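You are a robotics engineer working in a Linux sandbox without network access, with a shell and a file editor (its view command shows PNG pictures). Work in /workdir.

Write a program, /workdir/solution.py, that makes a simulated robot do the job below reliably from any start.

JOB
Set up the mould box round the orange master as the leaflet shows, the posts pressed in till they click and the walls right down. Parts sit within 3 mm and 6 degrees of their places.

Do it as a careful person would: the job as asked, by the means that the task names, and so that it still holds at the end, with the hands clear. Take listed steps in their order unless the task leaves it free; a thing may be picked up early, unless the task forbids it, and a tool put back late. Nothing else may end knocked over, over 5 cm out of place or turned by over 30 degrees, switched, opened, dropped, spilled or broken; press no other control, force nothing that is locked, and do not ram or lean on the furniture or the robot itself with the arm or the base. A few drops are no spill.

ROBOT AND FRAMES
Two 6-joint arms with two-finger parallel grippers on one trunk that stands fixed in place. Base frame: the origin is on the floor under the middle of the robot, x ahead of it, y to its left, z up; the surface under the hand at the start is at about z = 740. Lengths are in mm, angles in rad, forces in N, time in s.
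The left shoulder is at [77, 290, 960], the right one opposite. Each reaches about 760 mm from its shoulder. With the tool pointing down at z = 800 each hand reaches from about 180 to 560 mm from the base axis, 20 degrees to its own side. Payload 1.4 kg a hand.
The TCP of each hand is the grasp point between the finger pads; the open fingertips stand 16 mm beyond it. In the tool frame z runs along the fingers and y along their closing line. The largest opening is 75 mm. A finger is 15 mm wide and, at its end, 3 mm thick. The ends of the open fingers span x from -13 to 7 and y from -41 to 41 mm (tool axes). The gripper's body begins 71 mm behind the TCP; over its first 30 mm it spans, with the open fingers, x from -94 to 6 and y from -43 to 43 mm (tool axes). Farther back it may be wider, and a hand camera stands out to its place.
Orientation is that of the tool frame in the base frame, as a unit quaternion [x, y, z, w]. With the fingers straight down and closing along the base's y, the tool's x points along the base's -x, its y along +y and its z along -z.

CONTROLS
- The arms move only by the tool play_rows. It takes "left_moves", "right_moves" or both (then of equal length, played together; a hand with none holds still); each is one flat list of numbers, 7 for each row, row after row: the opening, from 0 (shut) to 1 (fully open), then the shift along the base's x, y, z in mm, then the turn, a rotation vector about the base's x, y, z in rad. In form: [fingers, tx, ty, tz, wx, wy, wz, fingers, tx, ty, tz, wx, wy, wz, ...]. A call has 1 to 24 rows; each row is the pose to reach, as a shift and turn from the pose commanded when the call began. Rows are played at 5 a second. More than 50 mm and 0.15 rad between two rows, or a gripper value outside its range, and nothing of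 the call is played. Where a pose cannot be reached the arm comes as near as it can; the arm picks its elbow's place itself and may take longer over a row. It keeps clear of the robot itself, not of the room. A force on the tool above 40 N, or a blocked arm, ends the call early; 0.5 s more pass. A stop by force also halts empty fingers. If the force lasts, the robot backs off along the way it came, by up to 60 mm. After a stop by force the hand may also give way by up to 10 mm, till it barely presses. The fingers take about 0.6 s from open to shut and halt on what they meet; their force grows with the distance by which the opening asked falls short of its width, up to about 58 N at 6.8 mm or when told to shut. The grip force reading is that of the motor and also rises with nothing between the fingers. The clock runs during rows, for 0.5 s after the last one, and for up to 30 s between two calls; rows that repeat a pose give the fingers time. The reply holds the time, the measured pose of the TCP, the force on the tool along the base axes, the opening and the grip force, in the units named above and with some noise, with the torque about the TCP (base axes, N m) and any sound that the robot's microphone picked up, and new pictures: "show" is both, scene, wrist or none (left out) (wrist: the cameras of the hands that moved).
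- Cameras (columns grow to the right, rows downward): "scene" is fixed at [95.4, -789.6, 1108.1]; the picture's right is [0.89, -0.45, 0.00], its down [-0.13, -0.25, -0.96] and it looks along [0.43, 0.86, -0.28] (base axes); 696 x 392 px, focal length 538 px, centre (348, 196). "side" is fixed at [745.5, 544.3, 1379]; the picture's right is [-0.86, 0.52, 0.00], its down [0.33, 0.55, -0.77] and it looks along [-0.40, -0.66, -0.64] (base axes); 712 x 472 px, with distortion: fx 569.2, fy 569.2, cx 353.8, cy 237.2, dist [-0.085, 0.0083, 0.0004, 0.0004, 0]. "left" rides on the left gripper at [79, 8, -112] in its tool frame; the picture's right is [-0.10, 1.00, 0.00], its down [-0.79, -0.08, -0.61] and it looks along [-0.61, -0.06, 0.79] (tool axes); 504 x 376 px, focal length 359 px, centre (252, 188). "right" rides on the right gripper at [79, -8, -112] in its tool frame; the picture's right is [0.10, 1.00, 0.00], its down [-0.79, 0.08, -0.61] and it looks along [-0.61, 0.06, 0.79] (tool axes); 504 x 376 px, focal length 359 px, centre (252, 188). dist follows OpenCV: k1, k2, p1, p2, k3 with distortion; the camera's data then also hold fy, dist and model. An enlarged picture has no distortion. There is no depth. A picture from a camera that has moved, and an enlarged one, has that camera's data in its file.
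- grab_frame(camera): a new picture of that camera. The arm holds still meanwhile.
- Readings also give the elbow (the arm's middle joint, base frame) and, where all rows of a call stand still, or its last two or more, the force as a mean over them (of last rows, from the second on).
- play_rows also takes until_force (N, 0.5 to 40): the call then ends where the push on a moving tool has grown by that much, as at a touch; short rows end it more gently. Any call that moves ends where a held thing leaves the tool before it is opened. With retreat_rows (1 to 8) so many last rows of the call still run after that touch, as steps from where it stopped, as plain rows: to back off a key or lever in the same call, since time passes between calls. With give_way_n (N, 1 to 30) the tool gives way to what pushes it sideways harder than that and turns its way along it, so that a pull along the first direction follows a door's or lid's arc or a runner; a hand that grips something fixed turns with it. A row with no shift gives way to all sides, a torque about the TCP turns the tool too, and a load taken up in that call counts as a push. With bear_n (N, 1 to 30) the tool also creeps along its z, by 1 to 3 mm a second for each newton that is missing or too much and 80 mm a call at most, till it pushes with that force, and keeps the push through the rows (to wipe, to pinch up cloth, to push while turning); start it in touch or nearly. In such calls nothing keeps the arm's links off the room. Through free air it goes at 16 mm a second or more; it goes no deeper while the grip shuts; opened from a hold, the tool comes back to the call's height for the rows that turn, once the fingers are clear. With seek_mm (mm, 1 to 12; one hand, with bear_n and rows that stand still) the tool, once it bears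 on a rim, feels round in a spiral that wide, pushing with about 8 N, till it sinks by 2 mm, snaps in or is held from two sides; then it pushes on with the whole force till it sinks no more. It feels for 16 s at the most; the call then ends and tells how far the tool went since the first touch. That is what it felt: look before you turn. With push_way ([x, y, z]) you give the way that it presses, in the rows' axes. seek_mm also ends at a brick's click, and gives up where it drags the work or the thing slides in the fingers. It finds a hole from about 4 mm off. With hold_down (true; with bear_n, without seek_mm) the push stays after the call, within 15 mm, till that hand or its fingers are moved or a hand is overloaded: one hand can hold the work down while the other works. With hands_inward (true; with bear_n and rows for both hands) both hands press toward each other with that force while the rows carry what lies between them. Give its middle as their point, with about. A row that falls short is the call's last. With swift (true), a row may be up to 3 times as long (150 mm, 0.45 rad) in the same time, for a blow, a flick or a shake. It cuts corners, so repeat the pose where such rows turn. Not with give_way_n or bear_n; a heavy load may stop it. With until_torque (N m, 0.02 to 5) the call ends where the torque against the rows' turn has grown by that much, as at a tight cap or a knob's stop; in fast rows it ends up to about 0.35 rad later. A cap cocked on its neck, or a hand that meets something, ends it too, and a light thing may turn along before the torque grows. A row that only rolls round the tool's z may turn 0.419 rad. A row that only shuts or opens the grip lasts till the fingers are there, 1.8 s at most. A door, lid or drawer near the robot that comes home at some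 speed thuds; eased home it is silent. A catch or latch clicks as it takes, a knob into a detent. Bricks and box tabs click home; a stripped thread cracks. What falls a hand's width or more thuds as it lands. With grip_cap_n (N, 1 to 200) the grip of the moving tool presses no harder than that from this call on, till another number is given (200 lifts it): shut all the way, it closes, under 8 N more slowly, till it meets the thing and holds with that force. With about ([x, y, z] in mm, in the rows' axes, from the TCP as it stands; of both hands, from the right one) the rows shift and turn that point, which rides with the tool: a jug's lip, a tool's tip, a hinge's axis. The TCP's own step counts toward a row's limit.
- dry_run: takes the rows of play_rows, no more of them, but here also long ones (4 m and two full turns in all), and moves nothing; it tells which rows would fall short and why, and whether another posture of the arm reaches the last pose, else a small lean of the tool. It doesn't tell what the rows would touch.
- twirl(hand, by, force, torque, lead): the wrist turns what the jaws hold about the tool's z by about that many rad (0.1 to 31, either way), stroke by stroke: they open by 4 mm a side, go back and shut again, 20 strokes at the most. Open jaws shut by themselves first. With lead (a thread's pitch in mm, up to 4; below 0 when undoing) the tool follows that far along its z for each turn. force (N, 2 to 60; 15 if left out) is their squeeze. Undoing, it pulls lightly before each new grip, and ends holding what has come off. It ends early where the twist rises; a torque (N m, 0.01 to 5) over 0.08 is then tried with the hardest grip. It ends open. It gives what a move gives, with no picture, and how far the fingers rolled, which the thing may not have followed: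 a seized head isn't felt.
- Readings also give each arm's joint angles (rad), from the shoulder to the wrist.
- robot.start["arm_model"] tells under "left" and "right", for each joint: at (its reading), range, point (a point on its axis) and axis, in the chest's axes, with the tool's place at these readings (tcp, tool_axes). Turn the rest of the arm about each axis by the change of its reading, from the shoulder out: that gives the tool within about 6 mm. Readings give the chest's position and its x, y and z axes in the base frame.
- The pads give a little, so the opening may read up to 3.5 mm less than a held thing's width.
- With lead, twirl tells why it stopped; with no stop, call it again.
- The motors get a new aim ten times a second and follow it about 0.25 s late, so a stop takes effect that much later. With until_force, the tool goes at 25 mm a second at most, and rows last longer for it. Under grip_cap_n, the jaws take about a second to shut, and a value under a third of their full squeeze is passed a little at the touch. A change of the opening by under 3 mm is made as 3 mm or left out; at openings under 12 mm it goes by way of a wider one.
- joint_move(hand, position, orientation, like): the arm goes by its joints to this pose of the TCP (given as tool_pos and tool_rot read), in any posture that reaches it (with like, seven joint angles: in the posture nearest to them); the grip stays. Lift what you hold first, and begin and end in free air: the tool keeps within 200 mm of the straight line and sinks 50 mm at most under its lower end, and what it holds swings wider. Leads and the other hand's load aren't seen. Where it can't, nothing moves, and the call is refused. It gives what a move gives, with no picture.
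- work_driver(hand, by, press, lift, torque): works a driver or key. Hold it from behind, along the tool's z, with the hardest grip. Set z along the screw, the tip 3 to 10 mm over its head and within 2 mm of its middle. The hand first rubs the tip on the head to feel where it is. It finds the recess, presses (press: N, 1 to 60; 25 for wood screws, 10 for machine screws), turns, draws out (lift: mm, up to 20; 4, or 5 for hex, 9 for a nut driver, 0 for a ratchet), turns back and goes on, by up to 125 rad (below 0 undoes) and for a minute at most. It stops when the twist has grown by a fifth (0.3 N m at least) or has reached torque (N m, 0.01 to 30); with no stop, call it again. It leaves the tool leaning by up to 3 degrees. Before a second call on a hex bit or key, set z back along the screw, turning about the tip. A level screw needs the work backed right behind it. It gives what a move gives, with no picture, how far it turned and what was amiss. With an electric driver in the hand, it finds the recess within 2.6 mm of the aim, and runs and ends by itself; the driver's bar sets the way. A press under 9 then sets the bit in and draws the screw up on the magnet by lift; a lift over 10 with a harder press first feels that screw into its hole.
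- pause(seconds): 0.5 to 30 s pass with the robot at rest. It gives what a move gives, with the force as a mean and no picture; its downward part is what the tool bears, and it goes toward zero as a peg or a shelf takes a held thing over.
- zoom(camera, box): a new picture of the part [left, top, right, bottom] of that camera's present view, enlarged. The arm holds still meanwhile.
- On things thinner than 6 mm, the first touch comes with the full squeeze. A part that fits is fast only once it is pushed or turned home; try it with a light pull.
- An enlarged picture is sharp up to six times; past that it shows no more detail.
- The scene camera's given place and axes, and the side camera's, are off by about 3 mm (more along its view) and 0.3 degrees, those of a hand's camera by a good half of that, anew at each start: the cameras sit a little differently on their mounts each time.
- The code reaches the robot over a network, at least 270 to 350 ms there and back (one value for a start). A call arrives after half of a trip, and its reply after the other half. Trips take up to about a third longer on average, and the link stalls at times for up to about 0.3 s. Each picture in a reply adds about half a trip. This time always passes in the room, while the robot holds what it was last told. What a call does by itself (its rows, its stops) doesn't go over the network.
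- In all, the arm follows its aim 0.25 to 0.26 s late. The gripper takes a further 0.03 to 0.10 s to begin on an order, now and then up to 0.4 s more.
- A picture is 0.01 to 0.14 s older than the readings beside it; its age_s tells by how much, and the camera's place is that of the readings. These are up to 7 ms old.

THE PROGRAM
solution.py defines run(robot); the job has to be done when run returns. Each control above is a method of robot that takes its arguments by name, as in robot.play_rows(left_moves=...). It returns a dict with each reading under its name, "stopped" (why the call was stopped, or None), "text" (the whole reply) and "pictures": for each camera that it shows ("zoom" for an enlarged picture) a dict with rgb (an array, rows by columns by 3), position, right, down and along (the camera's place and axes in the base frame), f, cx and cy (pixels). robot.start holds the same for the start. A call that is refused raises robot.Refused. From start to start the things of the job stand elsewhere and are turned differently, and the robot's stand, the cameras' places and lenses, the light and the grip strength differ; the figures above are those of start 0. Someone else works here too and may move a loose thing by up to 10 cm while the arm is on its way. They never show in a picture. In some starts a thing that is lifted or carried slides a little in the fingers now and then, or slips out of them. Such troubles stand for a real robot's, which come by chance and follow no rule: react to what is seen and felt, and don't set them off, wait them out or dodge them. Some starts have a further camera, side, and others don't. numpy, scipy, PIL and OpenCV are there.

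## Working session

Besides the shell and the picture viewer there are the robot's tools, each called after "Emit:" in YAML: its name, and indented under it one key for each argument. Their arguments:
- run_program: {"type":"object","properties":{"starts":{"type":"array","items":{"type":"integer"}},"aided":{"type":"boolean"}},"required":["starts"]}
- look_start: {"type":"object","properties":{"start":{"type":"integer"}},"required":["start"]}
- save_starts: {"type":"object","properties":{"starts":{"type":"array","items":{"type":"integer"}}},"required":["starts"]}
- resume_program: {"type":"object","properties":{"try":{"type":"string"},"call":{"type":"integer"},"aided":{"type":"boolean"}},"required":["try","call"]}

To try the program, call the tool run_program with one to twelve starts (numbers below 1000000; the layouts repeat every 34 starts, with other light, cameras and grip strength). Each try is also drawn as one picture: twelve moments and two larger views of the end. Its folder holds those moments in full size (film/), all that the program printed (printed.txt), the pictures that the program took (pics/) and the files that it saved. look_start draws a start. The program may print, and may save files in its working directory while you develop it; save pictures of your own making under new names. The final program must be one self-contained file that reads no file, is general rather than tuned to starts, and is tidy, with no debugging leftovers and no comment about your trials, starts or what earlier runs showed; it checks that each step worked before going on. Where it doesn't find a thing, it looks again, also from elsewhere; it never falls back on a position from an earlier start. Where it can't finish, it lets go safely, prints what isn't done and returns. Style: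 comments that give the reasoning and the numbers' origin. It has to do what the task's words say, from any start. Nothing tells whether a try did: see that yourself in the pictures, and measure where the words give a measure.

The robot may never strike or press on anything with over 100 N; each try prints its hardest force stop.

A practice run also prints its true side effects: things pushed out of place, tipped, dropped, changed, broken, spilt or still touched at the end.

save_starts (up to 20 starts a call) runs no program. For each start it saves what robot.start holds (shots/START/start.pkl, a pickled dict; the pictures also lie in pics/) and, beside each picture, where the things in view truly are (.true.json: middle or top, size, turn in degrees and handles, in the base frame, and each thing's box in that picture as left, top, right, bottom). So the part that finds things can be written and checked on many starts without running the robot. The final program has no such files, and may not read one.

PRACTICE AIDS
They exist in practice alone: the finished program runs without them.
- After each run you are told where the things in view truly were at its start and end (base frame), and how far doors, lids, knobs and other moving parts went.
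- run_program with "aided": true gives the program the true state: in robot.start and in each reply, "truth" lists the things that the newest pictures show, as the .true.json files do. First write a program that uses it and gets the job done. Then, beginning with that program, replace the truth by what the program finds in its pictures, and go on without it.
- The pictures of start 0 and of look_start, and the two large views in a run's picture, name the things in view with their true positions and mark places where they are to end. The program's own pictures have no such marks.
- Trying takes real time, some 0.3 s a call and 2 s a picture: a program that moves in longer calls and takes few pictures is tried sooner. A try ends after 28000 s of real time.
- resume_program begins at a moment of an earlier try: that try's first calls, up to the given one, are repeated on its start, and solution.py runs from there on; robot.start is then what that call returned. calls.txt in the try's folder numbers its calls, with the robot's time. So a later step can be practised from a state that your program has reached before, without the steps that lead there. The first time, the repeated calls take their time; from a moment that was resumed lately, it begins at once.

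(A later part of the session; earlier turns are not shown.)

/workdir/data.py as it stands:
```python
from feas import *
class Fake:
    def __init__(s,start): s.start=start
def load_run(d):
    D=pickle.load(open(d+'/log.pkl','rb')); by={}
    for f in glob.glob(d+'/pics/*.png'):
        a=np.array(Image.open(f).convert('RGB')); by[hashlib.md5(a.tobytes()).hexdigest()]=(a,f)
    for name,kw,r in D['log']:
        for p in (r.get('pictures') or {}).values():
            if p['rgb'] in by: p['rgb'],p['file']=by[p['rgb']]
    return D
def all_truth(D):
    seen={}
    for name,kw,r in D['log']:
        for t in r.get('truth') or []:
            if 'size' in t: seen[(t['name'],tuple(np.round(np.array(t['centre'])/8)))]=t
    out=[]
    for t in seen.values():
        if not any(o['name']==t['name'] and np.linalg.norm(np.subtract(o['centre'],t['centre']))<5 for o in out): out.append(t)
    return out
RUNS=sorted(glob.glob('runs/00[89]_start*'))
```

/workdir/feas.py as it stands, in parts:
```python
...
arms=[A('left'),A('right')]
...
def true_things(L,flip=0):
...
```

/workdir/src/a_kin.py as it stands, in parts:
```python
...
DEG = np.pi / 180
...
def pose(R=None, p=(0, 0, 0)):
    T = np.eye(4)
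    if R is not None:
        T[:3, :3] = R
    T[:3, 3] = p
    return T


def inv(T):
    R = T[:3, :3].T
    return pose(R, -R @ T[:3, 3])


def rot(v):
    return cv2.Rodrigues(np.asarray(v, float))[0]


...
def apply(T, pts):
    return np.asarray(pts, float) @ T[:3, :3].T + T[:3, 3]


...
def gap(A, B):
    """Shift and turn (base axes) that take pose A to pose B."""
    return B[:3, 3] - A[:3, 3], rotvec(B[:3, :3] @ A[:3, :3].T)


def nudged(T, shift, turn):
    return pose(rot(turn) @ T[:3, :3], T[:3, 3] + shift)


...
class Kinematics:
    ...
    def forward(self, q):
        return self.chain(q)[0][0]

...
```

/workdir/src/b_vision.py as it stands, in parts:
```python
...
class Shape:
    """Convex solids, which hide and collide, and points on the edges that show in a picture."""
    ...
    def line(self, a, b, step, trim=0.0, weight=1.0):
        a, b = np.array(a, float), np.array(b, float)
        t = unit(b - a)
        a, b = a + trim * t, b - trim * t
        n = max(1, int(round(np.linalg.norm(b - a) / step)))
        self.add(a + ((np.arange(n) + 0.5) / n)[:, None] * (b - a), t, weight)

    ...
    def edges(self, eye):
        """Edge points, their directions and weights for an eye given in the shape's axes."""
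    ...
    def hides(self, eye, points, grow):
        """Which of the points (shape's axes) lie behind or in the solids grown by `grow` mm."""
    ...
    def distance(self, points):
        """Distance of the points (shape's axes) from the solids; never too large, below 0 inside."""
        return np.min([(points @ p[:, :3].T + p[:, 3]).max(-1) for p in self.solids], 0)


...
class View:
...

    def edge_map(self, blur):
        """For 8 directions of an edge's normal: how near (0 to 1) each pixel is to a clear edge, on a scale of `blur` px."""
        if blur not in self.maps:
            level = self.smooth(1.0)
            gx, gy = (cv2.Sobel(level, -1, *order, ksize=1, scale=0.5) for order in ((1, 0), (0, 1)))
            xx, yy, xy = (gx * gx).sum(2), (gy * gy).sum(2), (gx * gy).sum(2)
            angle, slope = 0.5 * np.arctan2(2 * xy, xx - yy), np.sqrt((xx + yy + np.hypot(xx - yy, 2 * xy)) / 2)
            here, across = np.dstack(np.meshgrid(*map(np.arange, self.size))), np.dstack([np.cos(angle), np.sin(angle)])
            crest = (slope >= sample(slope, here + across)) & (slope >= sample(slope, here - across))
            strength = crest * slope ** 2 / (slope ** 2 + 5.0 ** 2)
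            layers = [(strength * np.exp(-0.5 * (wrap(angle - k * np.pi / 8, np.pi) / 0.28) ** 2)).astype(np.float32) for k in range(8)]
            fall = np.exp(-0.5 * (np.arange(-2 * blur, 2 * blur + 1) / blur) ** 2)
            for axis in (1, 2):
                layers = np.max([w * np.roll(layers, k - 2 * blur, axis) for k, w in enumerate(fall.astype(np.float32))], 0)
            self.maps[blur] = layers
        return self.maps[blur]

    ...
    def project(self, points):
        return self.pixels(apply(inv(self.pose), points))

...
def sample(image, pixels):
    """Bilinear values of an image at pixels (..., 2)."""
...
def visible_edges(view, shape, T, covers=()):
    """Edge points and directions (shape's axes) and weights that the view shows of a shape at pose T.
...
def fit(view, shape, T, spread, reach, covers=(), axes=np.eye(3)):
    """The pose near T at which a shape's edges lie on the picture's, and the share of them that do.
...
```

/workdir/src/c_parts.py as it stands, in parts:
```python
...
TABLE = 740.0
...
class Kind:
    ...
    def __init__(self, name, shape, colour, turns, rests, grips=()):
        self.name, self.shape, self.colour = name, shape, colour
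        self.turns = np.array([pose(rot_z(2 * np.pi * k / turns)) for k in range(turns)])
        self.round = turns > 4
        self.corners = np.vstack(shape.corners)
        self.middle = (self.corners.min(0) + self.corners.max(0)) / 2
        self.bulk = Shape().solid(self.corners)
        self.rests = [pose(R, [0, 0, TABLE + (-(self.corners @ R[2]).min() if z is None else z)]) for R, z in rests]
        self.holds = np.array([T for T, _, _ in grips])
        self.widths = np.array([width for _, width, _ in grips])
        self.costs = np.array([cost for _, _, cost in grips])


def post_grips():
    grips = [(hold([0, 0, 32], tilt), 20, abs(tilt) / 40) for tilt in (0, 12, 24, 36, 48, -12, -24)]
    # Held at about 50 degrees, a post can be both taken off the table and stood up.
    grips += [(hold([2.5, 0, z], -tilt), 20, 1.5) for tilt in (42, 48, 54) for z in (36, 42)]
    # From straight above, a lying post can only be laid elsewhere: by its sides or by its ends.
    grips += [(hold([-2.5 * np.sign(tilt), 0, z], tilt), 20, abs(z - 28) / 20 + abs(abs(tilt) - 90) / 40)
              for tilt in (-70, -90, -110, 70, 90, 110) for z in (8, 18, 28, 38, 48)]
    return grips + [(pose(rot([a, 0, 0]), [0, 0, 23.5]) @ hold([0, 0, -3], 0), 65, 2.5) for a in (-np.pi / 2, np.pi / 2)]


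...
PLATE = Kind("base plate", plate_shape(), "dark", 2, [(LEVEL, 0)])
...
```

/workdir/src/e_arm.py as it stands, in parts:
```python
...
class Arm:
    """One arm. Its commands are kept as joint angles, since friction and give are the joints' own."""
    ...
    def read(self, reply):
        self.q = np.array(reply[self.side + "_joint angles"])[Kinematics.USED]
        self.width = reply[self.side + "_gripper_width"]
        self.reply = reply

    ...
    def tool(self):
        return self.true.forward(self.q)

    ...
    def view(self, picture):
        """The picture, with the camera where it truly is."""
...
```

```bash
cd /workdir && python3 - <<'E'
s=open('/workdir/src/c_parts.py').read()
s=s.replace('''        self.rests = [pose(R, [0, 0, TABLE + (-(self.corners @ R[2]).min() if z is None else z)]) for R, z in rests]
''','''        self.rests = [pose(R, [*-(R @ self.middle)[:2], TABLE + (-(self.corners @ R[2]).min() if z is None else z)])
                      for R, z in rests]
''')
s=s.replace('''        self.costs = np.array([cost for _, _, cost in grips])
''','''        self.costs = np.array([cost for _, _, cost in grips])

    def skin(self, rest):
        """Points of a resting thing that show its colour from wherever above it is seen."""
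        corners = apply(rest, self.corners)
        low, high = corners.min(0), corners.max(0)
        points = np.random.default_rng(0).uniform(low + [1, 1, 0.45 * (high - low)[2]], high - 1, (400, 3))
        points = points[self.shape.distance(apply(inv(rest), points)) < -0.8][:24]
        if self.colour == "metal":          # its sides mirror the table
            points[:, 2] = high[2]
        return points
''')
s+='''

def finger_edges():
    """The edges that a hand's camera sees of its fully open fingers."""
    shape = Shape()
    for sign in (-1, 1):
        side = np.array([1, sign, 1])
        shape.line(side * [5.3, 41.7, 8.4], side * [5.3, 45.0, -10.6], 1.5, 1)
        shape.line(side * [5.3, 45.0, -10.6], side * [5.3, 63.8, -55.6], 2.3, 2)
        shape.line(side * [-12.6, 37.5, 8.4], side * [-41.8, 38.8, -27.6], 2.4, 2)
        shape.line(side * [3.8, 37.5, 15], side * [-4.2, 37.5, 15], 1.1, 0.5)
    return shape
'''
open('/workdir/src/c_parts.py','w').write(s)
E
cat > t2.py <<'E'
from data import *
from scipy.optimize import least_squares
F=finger_edges(); out={}
for d in RUNS:
    D=load_run(d); rob=Fake(D['log'][0][2]); arms={s:Arm(rob,s) for s in('left','right')}
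    things=true_things(all_truth(D)); P=[t for t in things if t.kind is PLATE][0].T
    views=[(kw['camera'],r['pictures'][kw['camera']]) for n,kw,r in D['log'] if n=='grab_frame']
    msg=''
    for s,a in arms.items():
        res=[]
        for p in [rob.start['pictures'][s]]+[p for c,p in views if c==s][7:]:
            v=a.view(p); v.covers=[]
            T,sup=fit(v,F,v.tool,(2,2,2,.15,.15,.15),5,axes=v.tool[:3,:3]); res.append(np.r_[(inv(v.tool)@T)[:3,3],sup])
        res=np.array(res); msg+=' %s sd %s'%(res.mean(0),res.std(0)[:3])
        a.mount=pose(None,-np.median(res,0)[:3])@a.given_mount
    print(d[-2:],msg)
    S=[]
    for s,a in arms.items():
        for p in [p for c,p in views if c==s][:7]:
            v=a.view(p); best=max((fit(v,PLATE.shape,nudged(P,np.random.randn(3)*[8,8,3],np.zeros(3)),(20,20,10,3,3,4),r) for r in (25,15,15,15,10,10)),key=lambda x:x[1])
            if best[1]>0.35: S.append((a,v.q,inv(v.pose)@best[0],best[1]))
    def res(x):
        arms['left'].true.offsets=x[:6]*DEG; arms['right'].true.offsets=x[6:12]*DEG
        Pl=nudged(P,[x[12],x[13],0],[0,0,x[14]*DEG])
        return np.concatenate([np.r_[gap(Pl,a.true.forward(q)@a.mount@M)]*[1,1,1,300,300,300] for a,q,M,_ in S]+[x[:12]/2])
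    r=least_squares(res,np.zeros(15),loss='soft_l1'); e=res(r.x)[:-12].reshape(-1,6)
    print('  ',len(S),'sup %.2f'%np.median([s[3] for s in S]),r.x,'rms',np.sqrt((e**2).mean(0)))
    out[d]={s:(a.true.offsets,a.mount) for s,a in arms.items()}
pickle.dump(out,open('cals.pkl','wb'))
E
time python3 t2.py
```

```text
34  [ 0.28 -1.2   0.06  0.89] sd [0.03 0.01 0.08] [ 0.98 -2.35 -3.08  0.88] sd [0.03 0.03 0.08]
   14 sup 0.65 [ 0.55  0.2   0.16  0.73  1.47 -1.09  0.42 -0.05  0.52  0.44  1.28 -1.38 -3.72 -1.34 -0.34] rms [0.71 1.17 0.94 0.89 0.97 0.86]
35  [ 1.29  0.53 -1.56  0.91] sd [0.02 0.01 0.04] [ 0.14 -0.    0.91  0.88] sd [0.03 0.02 0.06]
   14 sup 0.68 [-0.57 -0.36  1.22  1.64  1.66  4.56  1.76 -0.4   0.79 -0.51  2.55 -2.57 -6.52  3.21  0.89] rms [0.84 1.25 0.73 0.87 0.81 1.04]
36  [-0.44  1.42  0.19  0.91] sd [0.01 0.   0.04] [ 2.06  1.71 -0.63  0.9 ] sd [0.02 0.01 0.03]
   14 sup 0.72 [ 0.58 -0.27  0.84 -0.47  2.02  2.82 -0.73  0.11  0.53  0.72 -0.33  2.42 -2.32 -0.95 -0.38] rms [0.67 1.05 0.76 0.5  0.59 0.78]
37  [-1.71 -1.9   1.2   0.88] sd [0.01 0.01 0.03] [-1.62 -1.3   2.91  0.89] sd [0.02 0.01 0.03]
   14 sup 0.69 [ 0.54 -0.03  0.42 -0.41  1.71 -1.84 -0.95  0.01  0.66  0.11 -1.42  1.88 -1.03  1.38 -0.41] rms [0.87 0.98 0.67 1.01 0.91 1.06]
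38  [-1.42 -0.86 -0.66  0.92] sd [0.01 0.   0.03] [-3.29 -1.25  0.8   0.86] sd [0.03 0.01 0.1 ]
   14 sup 0.67 [ 0.13 -0.08  0.7   0.67  0.48  3.81 -0.37  0.12  0.28  1.8   0.23 -1.1  -5.27 -2.77 -0.16] rms [0.75 0.87 0.83 0.75 0.49 0.96]
39  [ 1.1  -0.29 -1.27  0.94] sd [0.01 0.01 0.04] [-1.24  0.49  2.16  0.9 ] sd [0.01 0.01 0.06]
   13 sup 0.65 [ 1.9   0.31  0.26 -1.24  1.43  0.68 -0.41 -0.52  1.33  1.58  2.26 -2.6  -7.65 -8.88 -1.55] rms [1.28 1.11 1.07 1.38 1.15 1.1 ]
40  [-2.18  1.33  0.91  0.91] sd [0.01 0.01 0.04] [-0.78 -0.01  0.24  0.92] sd [0.02 0.02 0.08]
   14 sup 0.66 [ 1.47 -0.14  0.5  -1.27  1.25 -0.2  -1.62  0.66 -0.07  2.78  0.16 -0.79 -1.26 -9.02 -1.22] rms [0.68 1.14 1.22 0.61 0.82 1.05]
41  [-1.76  1.83  5.42  0.87] sd [0.03 0.02 0.02] [ 2.16  0.27 -2.18  0.9 ] sd [0.02 0.01 0.03]
   14 sup 0.73 [-0.12  0.2  -0.22 -0.19  0.86 -4.25 -0.22  0.32  0.29 -1.26 -1.35 -1.    3.13  4.09  0.45] rms [0.83 1.17 1.07 0.69 1.   1.25]
42  [-1.05  0.79 -0.76  0.88] sd [0.01 0.01 0.09] [2.16 0.79 1.18 0.9 ] sd [0.01 0.01 0.05]
   14 sup 0.65 [ 0.81 -0.46  0.82 -2.35  1.47  3.73 -0.71  0.27  0.1  -0.2   0.26 -0.85  4.73 -4.42 -0.19] rms [0.71 0.85 0.9  1.11 0.86 1.23]
43  [-1.91 -0.62  0.29  0.89] sd [0.01 0.01 0.04] [ 0.6   0.57 -2.27  0.86] sd [0.02 0.02 0.08]
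   14 sup 0.67 [-0.81 -0.26  0.73 -0.04 -2.77  2.22  0.1   0.14  0.32  1.07  1.76 -4.9  -2.39 -6.11 -0.16] rms [0.96 0.99 0.94 0.54 0.78 0.78]
44  [-1.09 -1.17  0.12  0.89] sd [0.01 0.   0.06] [-2.59  0.03  0.94  0.9 ] sd [0.02 0.01 0.03]
   14 sup 0.71 [-1.04 -0.16  0.89 -0.64 -0.96 -1.28 -0.25  0.07  0.34 -0.78 -0.42  2.57  3.08  2.59  0.45] rms [0.77 1.   0.78 0.67 0.88 1.19]
45  [-0.65  0.52 -1.1   0.88] sd [0.02 0.02 0.09] [-1.47 -0.44  2.84  0.89] sd [0.02 0.   0.07]
   7 sup 0.63 [  4.15  -0.61   0.51  -3.9    4.17  -1.63  -2.18   0.38   0.67   4.03   1.58   1.96  -0.65 -14.84  -3.24] rms [0.54 0.66 0.79 0.42 0.75 1.34]
46  [-1.85  0.17  0.84  0.89] sd [0.02 0.01 0.1 ] [-0.36  0.83  0.22  0.9 ] sd [0.02 0.02 0.08]
   14 sup 0.64 [-0.04 -0.07  0.45 -0.02 -0.43  3.2  -0.09  0.02  0.58  1.2   2.07 -0.41 -2.87 -4.85 -0.41] rms [0.61 0.99 0.95 0.58 0.87 1.03]
real	0m33.629s
user	0m33.550s
sys	0m0.185s
```

```bash
cd /workdir && python3 - <<'E'
s=open('/workdir/src/b_vision.py').read()
s=s.replace('''    def edge_map(self, blur):''','''    def tints(self):
        """Logs of red over green, blue over green and brightness, each less the wooden table's."""
        if "tints" not in self.maps:
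            level = np.log(cv2.GaussianBlur(self.rgb.astype(np.float32), (0, 0), 1.0) + 4)
            tints = np.dstack([level[..., 0] - level[..., 1], level[..., 2] - level[..., 1], level.mean(2)])
            wood = ((tints > [-0.05, -0.7, 4.6]) & (tints < [0.4, -0.11, 6])).all(2)
            self.maps["tints"] = tints - np.median(tints[wood] if wood.any() else tints.reshape(-1, 3), 0)
        return self.maps["tints"]

    def edge_map(self, blur):''')
open('/workdir/src/b_vision.py','w').write(s)
E
cat >> data.py <<'E'
def setup(d):
    D=load_run(d); rob=Fake(D['log'][0][2]); arms={s:Arm(rob,s) for s in('left','right')}
    cal=pickle.load(open('cals.pkl','rb'))[d]
    for s,a in arms.items(): a.true.offsets,a.mount=cal[s]
    pics=[(kw['camera'],r['pictures'][kw['camera']]) for n,kw,r in D['log'] if n=='grab_frame']
    views=[arms[c].view(p) for c,p in pics]
    things=true_things(all_truth(D)); P=[t for t in things if t.kind is PLATE][0].T
    rng=np.random.default_rng(0)
    Q=max((fit(views[6],PLATE.shape,nudged(P,rng.normal(size=3)*[6,6,0],np.zeros(3)),(20,20,.1,.01,.01,4),12) for r in range(12)),key=lambda x:x[1])[0]
    for t in things: t.T=Q@inv(P)@t.T
    return arms,views,things
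RUNS=[r for r in RUNS if not r.endswith('45')]
E
cat > t3.py <<'E'
from data import *
import collections
C=collections.defaultdict(list); E=collections.defaultdict(list)
for d in RUNS:
    arms,views,things=setup(d)
    for v in views[7:13]+views[20:]:
        for t in things:
            k=t.kind; n=len(visible_edges(v,k.shape,t.T,v.covers)[0])
            if n<0.85*len(k.shape.edges(apply(inv(t.T),v.pose[:3,3]))[0][~k.shape.hides(apply(inv(t.T),v.pose[:3,3]),k.shape.edges(apply(inv(t.T),v.pose[:3,3]))[0],-0.12)]): continue
            cands=[t.T]+([t.T@pose(None,k.middle)@pose(rot([np.pi,0,0]))@pose(None,-k.middle)] if t.T[2,2]<.5 else [])
            T,sup=max((fit(v,k.shape,nudged(c,np.random.randn(3)*[2,2,0],np.zeros(3)),(5,5,1,.3,.3,2),4) for c in cands for _ in range(4)),key=lambda x:x[1])
            name=k.name+('L' if t.T[2,2]<.5 else '')
            C[name].append(sample(v.tints(),v.project(k.skin(T)))); E[name].append(np.r_[sup,apply(T,k.middle)-t.middle])
    C['all'].append(views[11].tints()[:120].reshape(-1,3)[::50])
for n in C:
    c=np.vstack(C[n]); q=np.percentile(c,[3,15,50,85,97],axis=0)
    print('%-14s'%n,len(C[n]),'u',q[:,0],'v',q[:,1],'l',q[:,2], ('sup %s err %s'%(np.percentile(np.array(E[n])[:,0],[3,20,50,90]),np.array(E[n])[:,1:].std(0))) if E[n] else '')
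E
time python3 t3.py
```

```text
postL          41 u [-0.19 -0.15 -0.13 -0.05  0.  ] v [0.01 0.18 0.26 0.28 0.29] l [-0.28 -0.05  0.2   0.31  0.34] sup [0.13 0.35 0.46 0.62] err [2.71 2.91 0.19]
post           47 u [-0.15 -0.13 -0.11 -0.02  0.07] v [-0.05  0.09  0.21  0.25  0.26] l [-0.59 -0.1   0.15  0.29  0.34] sup [0.24 0.36 0.5  0.65] err [2.1  2.11 0.19]
post holder    8 u [-0.05  0.04  0.08  0.11  0.12] v [-0.15 -0.12 -0.08 -0.04  0.17] l [-0.9  -0.59 -0.3  -0.12 -0.03] sup [0.18 0.2  0.24 0.4 ] err [2.67 2.1  0.26]
funnel         20 u [0.5  0.61 0.91 1.26 1.55] v [-0.05  0.08  0.18  0.21  0.24] l [-1.76 -1.39 -1.03 -0.76 -0.56] sup [0.2  0.3  0.48 0.59] err [3.09 2.87 0.7 ]
master         21 u [0.36 0.46 0.56 0.65 0.81] v [-0.7  -0.44 -0.24 -0.14 -0.06] l [-1.24 -0.93 -0.63 -0.41 -0.25] sup [0.21 0.47 0.63 0.75] err [2.35 3.48 0.58]
bridge         19 u [-0.04 -0.02  0.03  0.08  0.19] v [-1.18 -0.91 -0.73 -0.54 -0.39] l [-1.2  -0.41 -0.17 -0.09 -0.03] sup [0.22 0.64 0.75 0.8 ] err [1.95 3.32 0.42]
blue wall      38 u [-0.58 -0.52 -0.44 -0.29 -0.12] v [0.29 0.5  0.58 0.63 0.67] l [-0.98 -0.87 -0.66 -0.28 -0.05] sup [0.35 0.45 0.5  0.59] err [2.33 2.01 0.71]
white wall     29 u [-0.14 -0.12 -0.08 -0.05  0.  ] v [0.07 0.13 0.18 0.22 0.24] l [-0.41 -0.23  0.07  0.24  0.33] sup [0.37 0.47 0.55 0.63] err [1.76 2.04 0.46]
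all            12 u [-0.09 -0.03  0.    0.08  0.15] v [-0.14 -0.07 -0.01  0.03  0.15] l [-0.73 -0.27 -0.    0.07  0.13] 
wall holder    4 u [-0.51 -0.38 -0.05  0.08  0.1 ] v [-0.09 -0.07  0.14  0.54  0.62] l [-0.95 -0.72 -0.33 -0.12  0.19] sup [0.43 0.45 0.46 0.51] err [2.07 1.   0.25]
base plate     8 u [-0.17 -0.16 -0.15 -0.12 -0.09] v [0.21 0.24 0.26 0.28 0.3 ] l [-0.99 -0.56 -0.49 -0.39 -0.31] sup [0.64 0.65 0.68 0.73] err [1.57 2.64 0.52]
funnel holder  11 u [0.06 0.07 0.11 0.14 0.9 ] v [-0.3  -0.15 -0.12 -0.1   0.  ] l [-1.25 -0.51 -0.22 -0.1  -0.02] sup [0.28 0.35 0.58 0.66] err [2.68 2.2  0.4 ]
real	0m17.389s
user	0m17.484s
sys	0m0.100s
```

```bash
cd /workdir && ls && cat src/a_kin.py src/b_vision.py
```

```text
__pycache__
build.sh
cal0.pkl
cals.pkl
data.py
dev.py
exp1.py
exp2.py
exp3.py
exp4.py
exp5.py
exp_base.py
feas.py
m1.py
m2.py
m3.py
m4.py
m5.py
m6.py
m7.py
m8.py
maps.py
mont.py
pics
plate_par.pkl
runs
shots
solution.py
src
start0
t1.py
t2.py
t3.py
truth.py
from functools import lru_cache

import numpy as np
import cv2
from scipy.spatial import ConvexHull
from scipy.spatial.transform import Rotation

UP = np.array([0.0, 0.0, 1.0])
DEG = np.pi / 180


# ---------------------------------------------------------------- poses (4 x 4, mm)

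def pose(R=None, p=(0, 0, 0)):
    T = np.eye(4)
    if R is not None:
        T[:3, :3] = R
    T[:3, 3] = p
    return T


def inv(T):
    R = T[:3, :3].T
    return pose(R, -R @ T[:3, 3])


def rot(v):
    return cv2.Rodrigues(np.asarray(v, float))[0]


def rotvec(R):
    return Rotation.from_matrix(R).as_rotvec()


def rot_z(a):
    return rot([0, 0, a])


def apply(T, pts):
    return np.asarray(pts, float) @ T[:3, :3].T + T[:3, 3]


def shifted(T, d):
    return pose(T[:3, :3], T[:3, 3] + d)


def unit(v):
    v = np.asarray(v, float)
    return v / np.maximum(np.linalg.norm(v, axis=-1, keepdims=True), 1e-12)


def wrap(a, period=2 * np.pi):
    return (a + period / 2) % period - period / 2


def gap(A, B):
    """Shift and turn (base axes) that take pose A to pose B."""
    return B[:3, 3] - A[:3, 3], rotvec(B[:3, :3] @ A[:3, :3].T)


def nudged(T, shift, turn):
    return pose(rot(turn) @ T[:3, :3], T[:3, 3] + shift)


def between(A, B, s):
    shift, turn = gap(A, B)
    return nudged(A, s * shift, s * turn)


# ---------------------------------------------------------------- kinematics

class Kinematics:
    """Closed-form model of one arm: a swivel, three parallel pitch joints, wrist yaw and roll.

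    The link lengths are those of robot.start["arm_model"], turned back to the straight posture.
    """
    SHOULDER_OUT, UPPER, FORE, WRIST = 20.0, 264.0, (245.0, 60.0), 74.0
    TCP = np.array([44.0, 0.0, 166.3])      # from the crossing of the last two axes, tool axes
    LEAST_BEND = 0.4                        # a straighter elbow adds 10 mm of reach and steers badly
    USED = [0, 1, 3, 4, 5, 6]               # the third of the seven readings is no joint

    def __init__(self, start, side):
        model = start["arm_model"][side]
        self.sign = float(np.sign(model["axis"][0][2]))
        self.origin = np.array([*model["point"][0][:2], model["point"][1][2]]) + np.round(start["chest position"])
        self.low, self.high = np.array(model["range"])[self.USED].T
        self.offsets = np.zeros(6)          # true joint angles less their readings

    def chain(self, q):
        """For joint angles (n, 6): tool poses (n, 4, 4), and a point and the direction of each axis."""
        q = np.atleast_2d(q) + self.offsets
        n = len(q)
        az = self.sign * q[:, 0]
        out = np.stack([np.cos(az), np.sin(az), np.zeros(n)], 1)
        side = np.cross(UP, out)

        def pitched(a):
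            c, s = np.cos(a)[:, None], np.sin(a)[:, None]
            return c * out - s * UP, s * out + c * UP

        shoulder = self.origin + self.SHOULDER_OUT * out
        elbow = shoulder + self.UPPER * pitched(q[:, 1])[1]
        ahead, above = pitched(q[:, 1] + q[:, 2] - np.pi / 2)
        wrist = elbow + self.FORE[0] * ahead + self.FORE[1] * above
        ahead, above = pitched(q[:, 1] + q[:, 2] + q[:, 3] - np.pi / 2)
        cross = wrist + self.WRIST * ahead
        yaw = (-self.sign * (q[:, 4] - np.pi / 2))[:, None]
        z = np.cos(yaw) * ahead + np.sin(yaw) * side
        y0 = np.cross(above, z)
        roll = (self.sign * q[:, 5])[:, None]
        x = -np.cos(roll) * above + np.sin(roll) * y0
        T = np.tile(np.eye(4), (n, 1, 1))
        T[:, :3, :3] = np.stack([x, np.cross(z, x), z], 2)
        T[:, :3, 3] = cross + T[:, :3, :3] @ self.TCP
        points = np.stack([np.tile(self.origin, (n, 1)), shoulder, elbow, wrist, cross, cross], 1)
        axes = np.stack([np.tile(self.sign * UP, (n, 1)), side, side, side, -self.sign * above, self.sign * z], 1)
        return T, points, axes

    def forward(self, q):
        return self.chain(q)[0][0]

    def jacobian(self, q, point):
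        """Shift (mm) and turn of a point that rides with the tool, per rad of each joint: (6, 6)."""
        _, points, axes = self.chain(q)
        return np.hstack([np.cross(axes[0], point - points[0]), axes[0]]).T

    def inverse(self, T):
        """Joint angles (n, 6), elbow up, and the least distance (rad) to a limit: below 0 if out of reach.

        For a pose out of reach the angles are those of a near pose within the limits.
        """
        T = np.asarray(T).reshape(-1, 4, 4)
        R = T[:, :3, :3]
        w = T[:, :3, 3] - R @ self.TCP - self.origin
        az = np.arctan2(w[:, 1], w[:, 0])
        out = np.stack([np.cos(az), np.sin(az), np.zeros(len(T))], 1)
        side = np.cross(UP, out)
        x, z = R[:, :, 0], R[:, :, 2]
        yaw = np.arcsin(np.clip((z * side).sum(1), -1, 1))
        pitch = wrap(np.arctan2(-z[:, 2], (z * out).sum(1)) - 0.8) + 0.8
        above = np.sin(pitch)[:, None] * out + np.cos(pitch)[:, None] * UP
        roll = np.arctan2((x * np.cross(above, z)).sum(1), -(x * above).sum(1))
        r = np.hypot(w[:, 0], w[:, 1]) - self.SHOULDER_OUT - self.WRIST * np.cos(pitch)
        h = w[:, 2] + self.WRIST * np.sin(pitch)
        fore, kink = np.hypot(*self.FORE), np.arctan2(self.FORE[0], self.FORE[1])
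        c = (r * r + h * h - self.UPPER ** 2 - fore ** 2) / (2 * self.UPPER * fore)
        least = self.LEAST_BEND + self.offsets[2]
        spare = np.where(c < 1, np.arccos(np.clip(c, -1, 1)), 1 - c) - least
        bend = np.maximum(spare, 0) + least
        q2 = np.arctan2(r, h) - np.arctan2(fore * np.sin(bend), self.UPPER + fore * np.cos(bend))
        q3 = bend - kink + np.pi / 2
        q = np.stack([self.sign * az, q2, q3, pitch - q2 - q3 + np.pi / 2,
                      np.pi / 2 - self.sign * yaw, self.sign * roll], 1) - self.offsets
        margin = np.minimum(np.minimum(q - self.low, self.high - q).min(1), spare)
        return np.clip(q, self.low, self.high), margin


# ---------------------------------------------------------------- shapes

def box_corners(x, y, z):
    return np.array([[a, b, c] for a in x for b in y for c in z], float)


def ring(radius, z, n=20):
    a = np.arange(n) * 2 * np.pi / n
    return np.stack([radius * np.cos(a), radius * np.sin(a), np.full(n, float(z))], 1)


def rectangle(hx, hy, z, at=(0, 0)):
    return np.array([[-hx, -hy, z], [hx, -hy, z], [hx, hy, z], [-hx, hy, z]], float) + [*at, 0]


class Shape:
    """Convex solids, which hide and collide, and points on the edges that show in a picture."""

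    def __init__(self):
        self.solids, self.corners, self.flanks = [], [], []
        self.points, self.tangents, self.weights = np.zeros((0, 3)), np.zeros((0, 3)), np.zeros(0)

    def solid(self, corners):
        corners = np.asarray(corners, float)
        self.solids.append(np.unique(ConvexHull(corners).equations.round(5), axis=0))
        self.corners.append(corners)
        return self

    def add(self, points, tangents, weight):
        self.points = np.vstack([self.points, points])
        self.tangents = np.vstack([self.tangents, np.broadcast_to(tangents, np.shape(points))])
        self.weights = np.r_[self.weights, np.full(len(points), float(weight))]

    def line(self, a, b, step, trim=0.0, weight=1.0):
        a, b = np.array(a, float), np.array(b, float)
        t = unit(b - a)
        a, b = a + trim * t, b - trim * t
        n = max(1, int(round(np.linalg.norm(b - a) / step)))
        self.add(a + ((np.arange(n) + 0.5) / n)[:, None] * (b - a), t, weight)

    def loop(self, corners, step, trim=0.0, weight=1.0):
        for a, b in zip(corners, np.roll(corners, -1, 0)):
            self.line(a, b, step, trim, weight)

    def circle(self, radius, z, n, weight=1.0):
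        points = ring(radius, z, n)
        self.add(points, unit(np.cross(UP, points)), weight)

    def flank(self, r0, z0, r1, z1, n, weight=1.0):
        """A cone about the z axis: its outline depends on where it is seen from."""
        self.flanks.append((r0, z0, r1, z1, n, weight))

    def edges(self, eye):
        """Edge points, their directions and weights for an eye given in the shape's axes."""
        points, tangents, weights = [self.points], [self.tangents], [self.weights]
        for r0, z0, r1, z1, n, weight in self.flanks:
            c = (r0 + (r1 - r0) * (eye[2] - z0) / (z1 - z0)) / max(np.hypot(*eye[:2]), 1e-6)
            if abs(c) < 0.97:
                for a in np.arctan2(eye[1], eye[0]) + np.array([-1, 1]) * np.arccos(c):
                    p0, p1 = (np.array([r * np.cos(a), r * np.sin(a), z]) for r, z in ((r0, z0), (r1, z1)))
                    points.append(p0 + ((np.arange(n) + 0.5) / n)[:, None] * (p1 - p0))
                    tangents.append(np.tile(unit(p1 - p0), (n, 1)))
                    weights.append(np.full(n, weight))
        return np.vstack(points), np.vstack(tangents), np.concatenate(weights)

    def hides(self, eye, points, grow):
        """Which of the points (shape's axes) lie behind or in the solids grown by `grow` mm."""
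        hidden = np.zeros(len(points), bool)
        rays = points - eye
        for planes in self.solids:
            outside = planes[:, :3] @ eye + planes[:, 3] - grow
            rate = rays @ planes[:, :3].T
            t = -outside / np.where(np.abs(rate) < 1e-9, 1e-9, rate)
            enter = np.where(rate < 0, t, 0).max(1)
            hidden |= np.maximum(enter, 0) < np.minimum(np.where(rate >= 0, t, 1).min(1), 1)
        return hidden

    def distance(self, points):
        """Distance of the points (shape's axes) from the solids; never too large, below 0 inside."""
        return np.min([(points @ p[:, :3].T + p[:, 3]).max(-1) for p in self.solids], 0)


# ---------------------------------------------------------------- pictures

class View:
    """A picture without distortion, with the pose of its camera (x right, y down, z along)."""

    def __init__(self, picture):
        self.f, self.centre = picture["f"], np.array([picture["cx"], picture["cy"]]) - 0.5
        rgb = np.ascontiguousarray(picture["rgb"])
        if picture.get("dist") is not None:
            K = np.array([[self.f, 0, self.centre[0]], [0, picture.get("fy", self.f), self.centre[1]], [0, 0, 1]])
            square = K.copy()
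            square[1, 1] = self.f
            rgb = cv2.undistort(rgb, K, np.array(picture["dist"], float), None, square)
        self.rgb = rgb
        self.size = np.array(rgb.shape[1::-1])
        u, _, vt = np.linalg.svd(np.stack([picture["right"], picture["down"], picture["along"]], 1))
        self.pose = pose(u @ vt, picture["position"])
        self.blurred, self.maps, self.covers = {}, {}, []

    def smooth(self, sigma):
        if sigma not in self.blurred:
            # The root evens out the contrast of edges on dark and on bright things.
            level = np.sqrt(self.rgb.astype(np.float32) + 8) * 20
            self.blurred[sigma] = cv2.GaussianBlur(level, (0, 0), sigma)
        return self.blurred[sigma]

    def tints(self):
        """Logs of red over green, blue over green and brightness, each less the wooden table's."""
        if "tints" not in self.maps:
            level = np.log(cv2.GaussianBlur(self.rgb.astype(np.float32), (0, 0), 1.0) + 4)
            tints = np.dstack([level[..., 0] - level[..., 1], level[..., 2] - level[..., 1], level.mean(2)])
            wood = ((tints > [-0.05, -0.7, 4.6]) & (tints < [0.4, -0.11, 6])).all(2)
            self.maps["tints"] = tints - np.median(tints[wood] if wood.any() else tints.reshape(-1, 3), 0)
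        return self.maps["tints"]

    def edge_map(self, blur):
        """For 8 directions of an edge's normal: how near (0 to 1) each pixel is to a clear edge, on a scale of `blur` px."""
        if blur not in self.maps:
            level = self.smooth(1.0)
            gx, gy = (cv2.Sobel(level, -1, *order, ksize=1, scale=0.5) for order in ((1, 0), (0, 1)))
            xx, yy, xy = (gx * gx).sum(2), (gy * gy).sum(2), (gx * gy).sum(2)
            angle, slope = 0.5 * np.arctan2(2 * xy, xx - yy), np.sqrt((xx + yy + np.hypot(xx - yy, 2 * xy)) / 2)
            here, across = np.dstack(np.meshgrid(*map(np.arange, self.size))), np.dstack([np.cos(angle), np.sin(angle)])
            crest = (slope >= sample(slope, here + across)) & (slope >= sample(slope, here - across))
            strength = crest * slope ** 2 / (slope ** 2 + 5.0 ** 2)
            layers = [(strength * np.exp(-0.5 * (wrap(angle - k * np.pi / 8, np.pi) / 0.28) ** 2)).astype(np.float32) for k in range(8)]
            fall = np.exp(-0.5 * (np.arange(-2 * blur, 2 * blur + 1) / blur) ** 2)
            for axis in (1, 2):
                layers = np.max([w * np.roll(layers, k - 2 * blur, axis) for k, w in enumerate(fall.astype(np.float32))], 0)
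            self.maps[blur] = layers
        return self.maps[blur]

    def pixels(self, points):
        """Pixels of points given in the camera's axes."""
        return self.centre + self.f * points[..., :2] / np.maximum(points[..., 2:], 1.0)

    def project(self, points):
        return self.pixels(apply(inv(self.pose), points))

    def inside(self, pixels, border=0):
        return ((pixels >= border) & (pixels <= self.size - 1 - border)).all(-1)

    def on_level(self, pixels, z):
        """Where the rays through these pixels meet the height z."""
        rays = np.c_[(np.atleast_2d(pixels) - self.centre) / self.f, np.ones(len(np.atleast_2d(pixels)))] @ self.pose[:3, :3].T
        return self.pose[:3, 3] + rays * ((z - self.pose[2, 3]) / np.minimum(rays[:, 2], -1e-3))[:, None]


def sample(image, pixels):
    """Bilinear values of an image at pixels (..., 2)."""
    flat = pixels.reshape(-1, 2).astype(np.float32)
    padded = np.zeros((-(-max(len(flat), 1) // 1024) * 1024, 2), np.float32)
    padded[:len(flat)] = flat
    values = cv2.remap(image, padded.reshape(-1, 1024, 2), None, cv2.INTER_LINEAR, borderMode=cv2.BORDER_REPLICATE)
    return values.reshape(len(padded), -1)[:len(flat)].reshape(pixels.shape[:-1] + image.shape[2:])


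def visible_edges(view, shape, T, covers=()):
    """Edge points and directions (shape's axes) and weights that the view shows of a shape at pose T.

    `covers` lists (shape, pose, margin) of what may stand in the way.
    """
    eye = apply(inv(T), view.pose[:3, 3])
    points, tangents, weights = shape.edges(eye)
    world = apply(T, points)
    local = apply(inv(view.pose), world)
    keep = view.inside(view.pixels(local), 3) & (local[:, 2] > 20)
    keep &= np.abs((unit(points - eye) * tangents).sum(1)) < 0.985
    keep[keep] = ~shape.hides(eye, points[keep], -0.12)
    for other, place, margin in covers:
        back = inv(place)
        keep[keep] = ~other.hides(apply(back, view.pose[:3, 3]), apply(back, world[keep]), margin)
    return points[keep], tangents[keep], weights[keep]


def outline(view, T, points, tangents):
    """Camera-frame points, pixels and picture normals of edge points of a shape at pose T."""
    M = inv(view.pose) @ T
    local = apply(M, points)
    pixels = view.pixels(local)
    along = unit(view.pixels(local + 0.1 * tangents @ M[:3, :3].T) - pixels)
    return local, pixels, along[:, ::-1] * [1, -1]


def edge_candidates(view, pixels, normals, reach, sigma):
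    """The colour steps within `reach` px along each normal: offsets and strengths (0 to 1), (n, 4) each."""
    step = 0.5 * max(1.0, sigma)
    n = int(np.ceil(reach / step)) + 2
    across = np.arange(-n, n + 1) * step
    along = normals[:, ::-1] * [1, -1]
    grid = pixels[:, None, None] + across[None, :, None, None] * normals[:, None, None]
    grid = grid + (np.array([-1.5, 0, 1.5]) * max(1.0, sigma))[None, None, :, None] * along[:, None, None]
    colour = sample(view.smooth(sigma), grid)
    profile = colour.mean(2)
    slope = np.linalg.norm(profile[:, 2:] - profile[:, :-2], axis=2) / (2 * step)
    sideways = np.linalg.norm(colour[:, 2:-2, 2] - colour[:, 2:-2, 0], axis=2) / (3 * max(1.0, sigma))
    a, b, c = slope[:, :-2], slope[:, 1:-1], slope[:, 2:]
    # A step of 14 levels counts half; steps that run across the model's edge count nothing.
    height = np.maximum(b - 1.5 * sideways, 0) * np.hypot(sigma, 0.8) * 2.5
    strength = np.where((b >= a) & (b > c), height ** 2 / (height ** 2 + 14.0 ** 2), 0)
    strength *= view.inside(grid[:, 2:-2, 1], 1)
    offset = across[2:-2] + step * 0.5 * (a - c) / np.minimum(a - 2 * b + c, -1e-6)
    best = np.argsort(-strength - 1e-4 * height, 1)[:, :4]
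    strength = np.take_along_axis(strength, best, 1)
    return np.where(strength > 0, np.take_along_axis(offset, best, 1), 0), strength


def soft_match(offsets, strengths, predicted, width):
    """For each edge point the offset that the candidates agree on, and how well they support it."""
    weight = strengths * np.exp(-0.5 * ((offsets - predicted[:, None]) / width) ** 2)
    sharp = weight ** 2
    return (sharp * offsets).sum(1) / (sharp.sum(1) + 1e-30), weight.max(1)


def twist_rows(view, local, normals, pivot):
    """How far (px) each edge point moves along its normal per shift and turn (base axes) about `pivot`."""
    R = view.pose[:3, :3]
    push = np.c_[normals, -(normals * local[:, :2]).sum(1) / local[:, 2]] * (view.f / local[:, 2:]) @ R.T
    return np.c_[push, np.cross(apply(view.pose, local) - pivot, push)]


def fit(view, shape, T, spread, reach, covers=(), axes=np.eye(3)):
    """The pose near T at which a shape's edges lie on the picture's, and the share of them that do.

    `spread` says how far off T may be: shifts (mm) along `axes`, then turns (degrees) about them.
    `reach` (mm) is how far from the shape's edges the picture's are sought at first.
    """
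    frame = np.kron(np.eye(2), axes)
    prior = frame @ np.diag((np.array(spread) * [1, 1, 1, DEG, DEG, DEG]) ** -2.0) @ frame.T
    middle = shape.points.mean(0)
    first = T = T @ pose(None, middle)
    scale = view.f / np.linalg.norm(T[:3, 3] - view.pose[:3, 3])
    finest = max(2.0, 0.6 * scale)
    widest = max(reach * scale, finest)
    support = 0.0
    for span in [*np.geomspace(widest, finest, 2 + int(2 * np.log(widest / finest))), finest]:
        points, tangents, weights = visible_edges(view, shape, T @ pose(None, -middle), [*view.covers, *covers])
        if len(points) < 12:
            return first @ pose(None, -middle), 0.0
        local, pixels, normals = outline(view, T, points - middle, tangents)
        rows = twist_rows(view, local, normals, T[:3, 3])
        offsets, strengths = edge_candidates(view, pixels, normals, span, max(0.7, round(min(span / 6, 3) * 2) / 2))
        step = np.zeros(6)
        for width in np.geomspace(0.6 * span, 0.28 * span, 4):
            found, agreed = soft_match(offsets, strengths, rows @ step, width)
            # Neighbouring points err alike, so an outline is worth about 40 separate ones at most.
            trust = weights * agreed / width ** 2 / max(1, weights.sum() / 40)
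            step = np.linalg.solve(prior + rows.T @ (rows * trust[:, None]),
                                   prior @ np.r_[gap(T, first)] + rows.T @ (trust * found))
        T = nudged(T, step[:3], step[3:])
        support = (weights * agreed).sum() / weights.sum()
    return T @ pose(None, -middle), support
```

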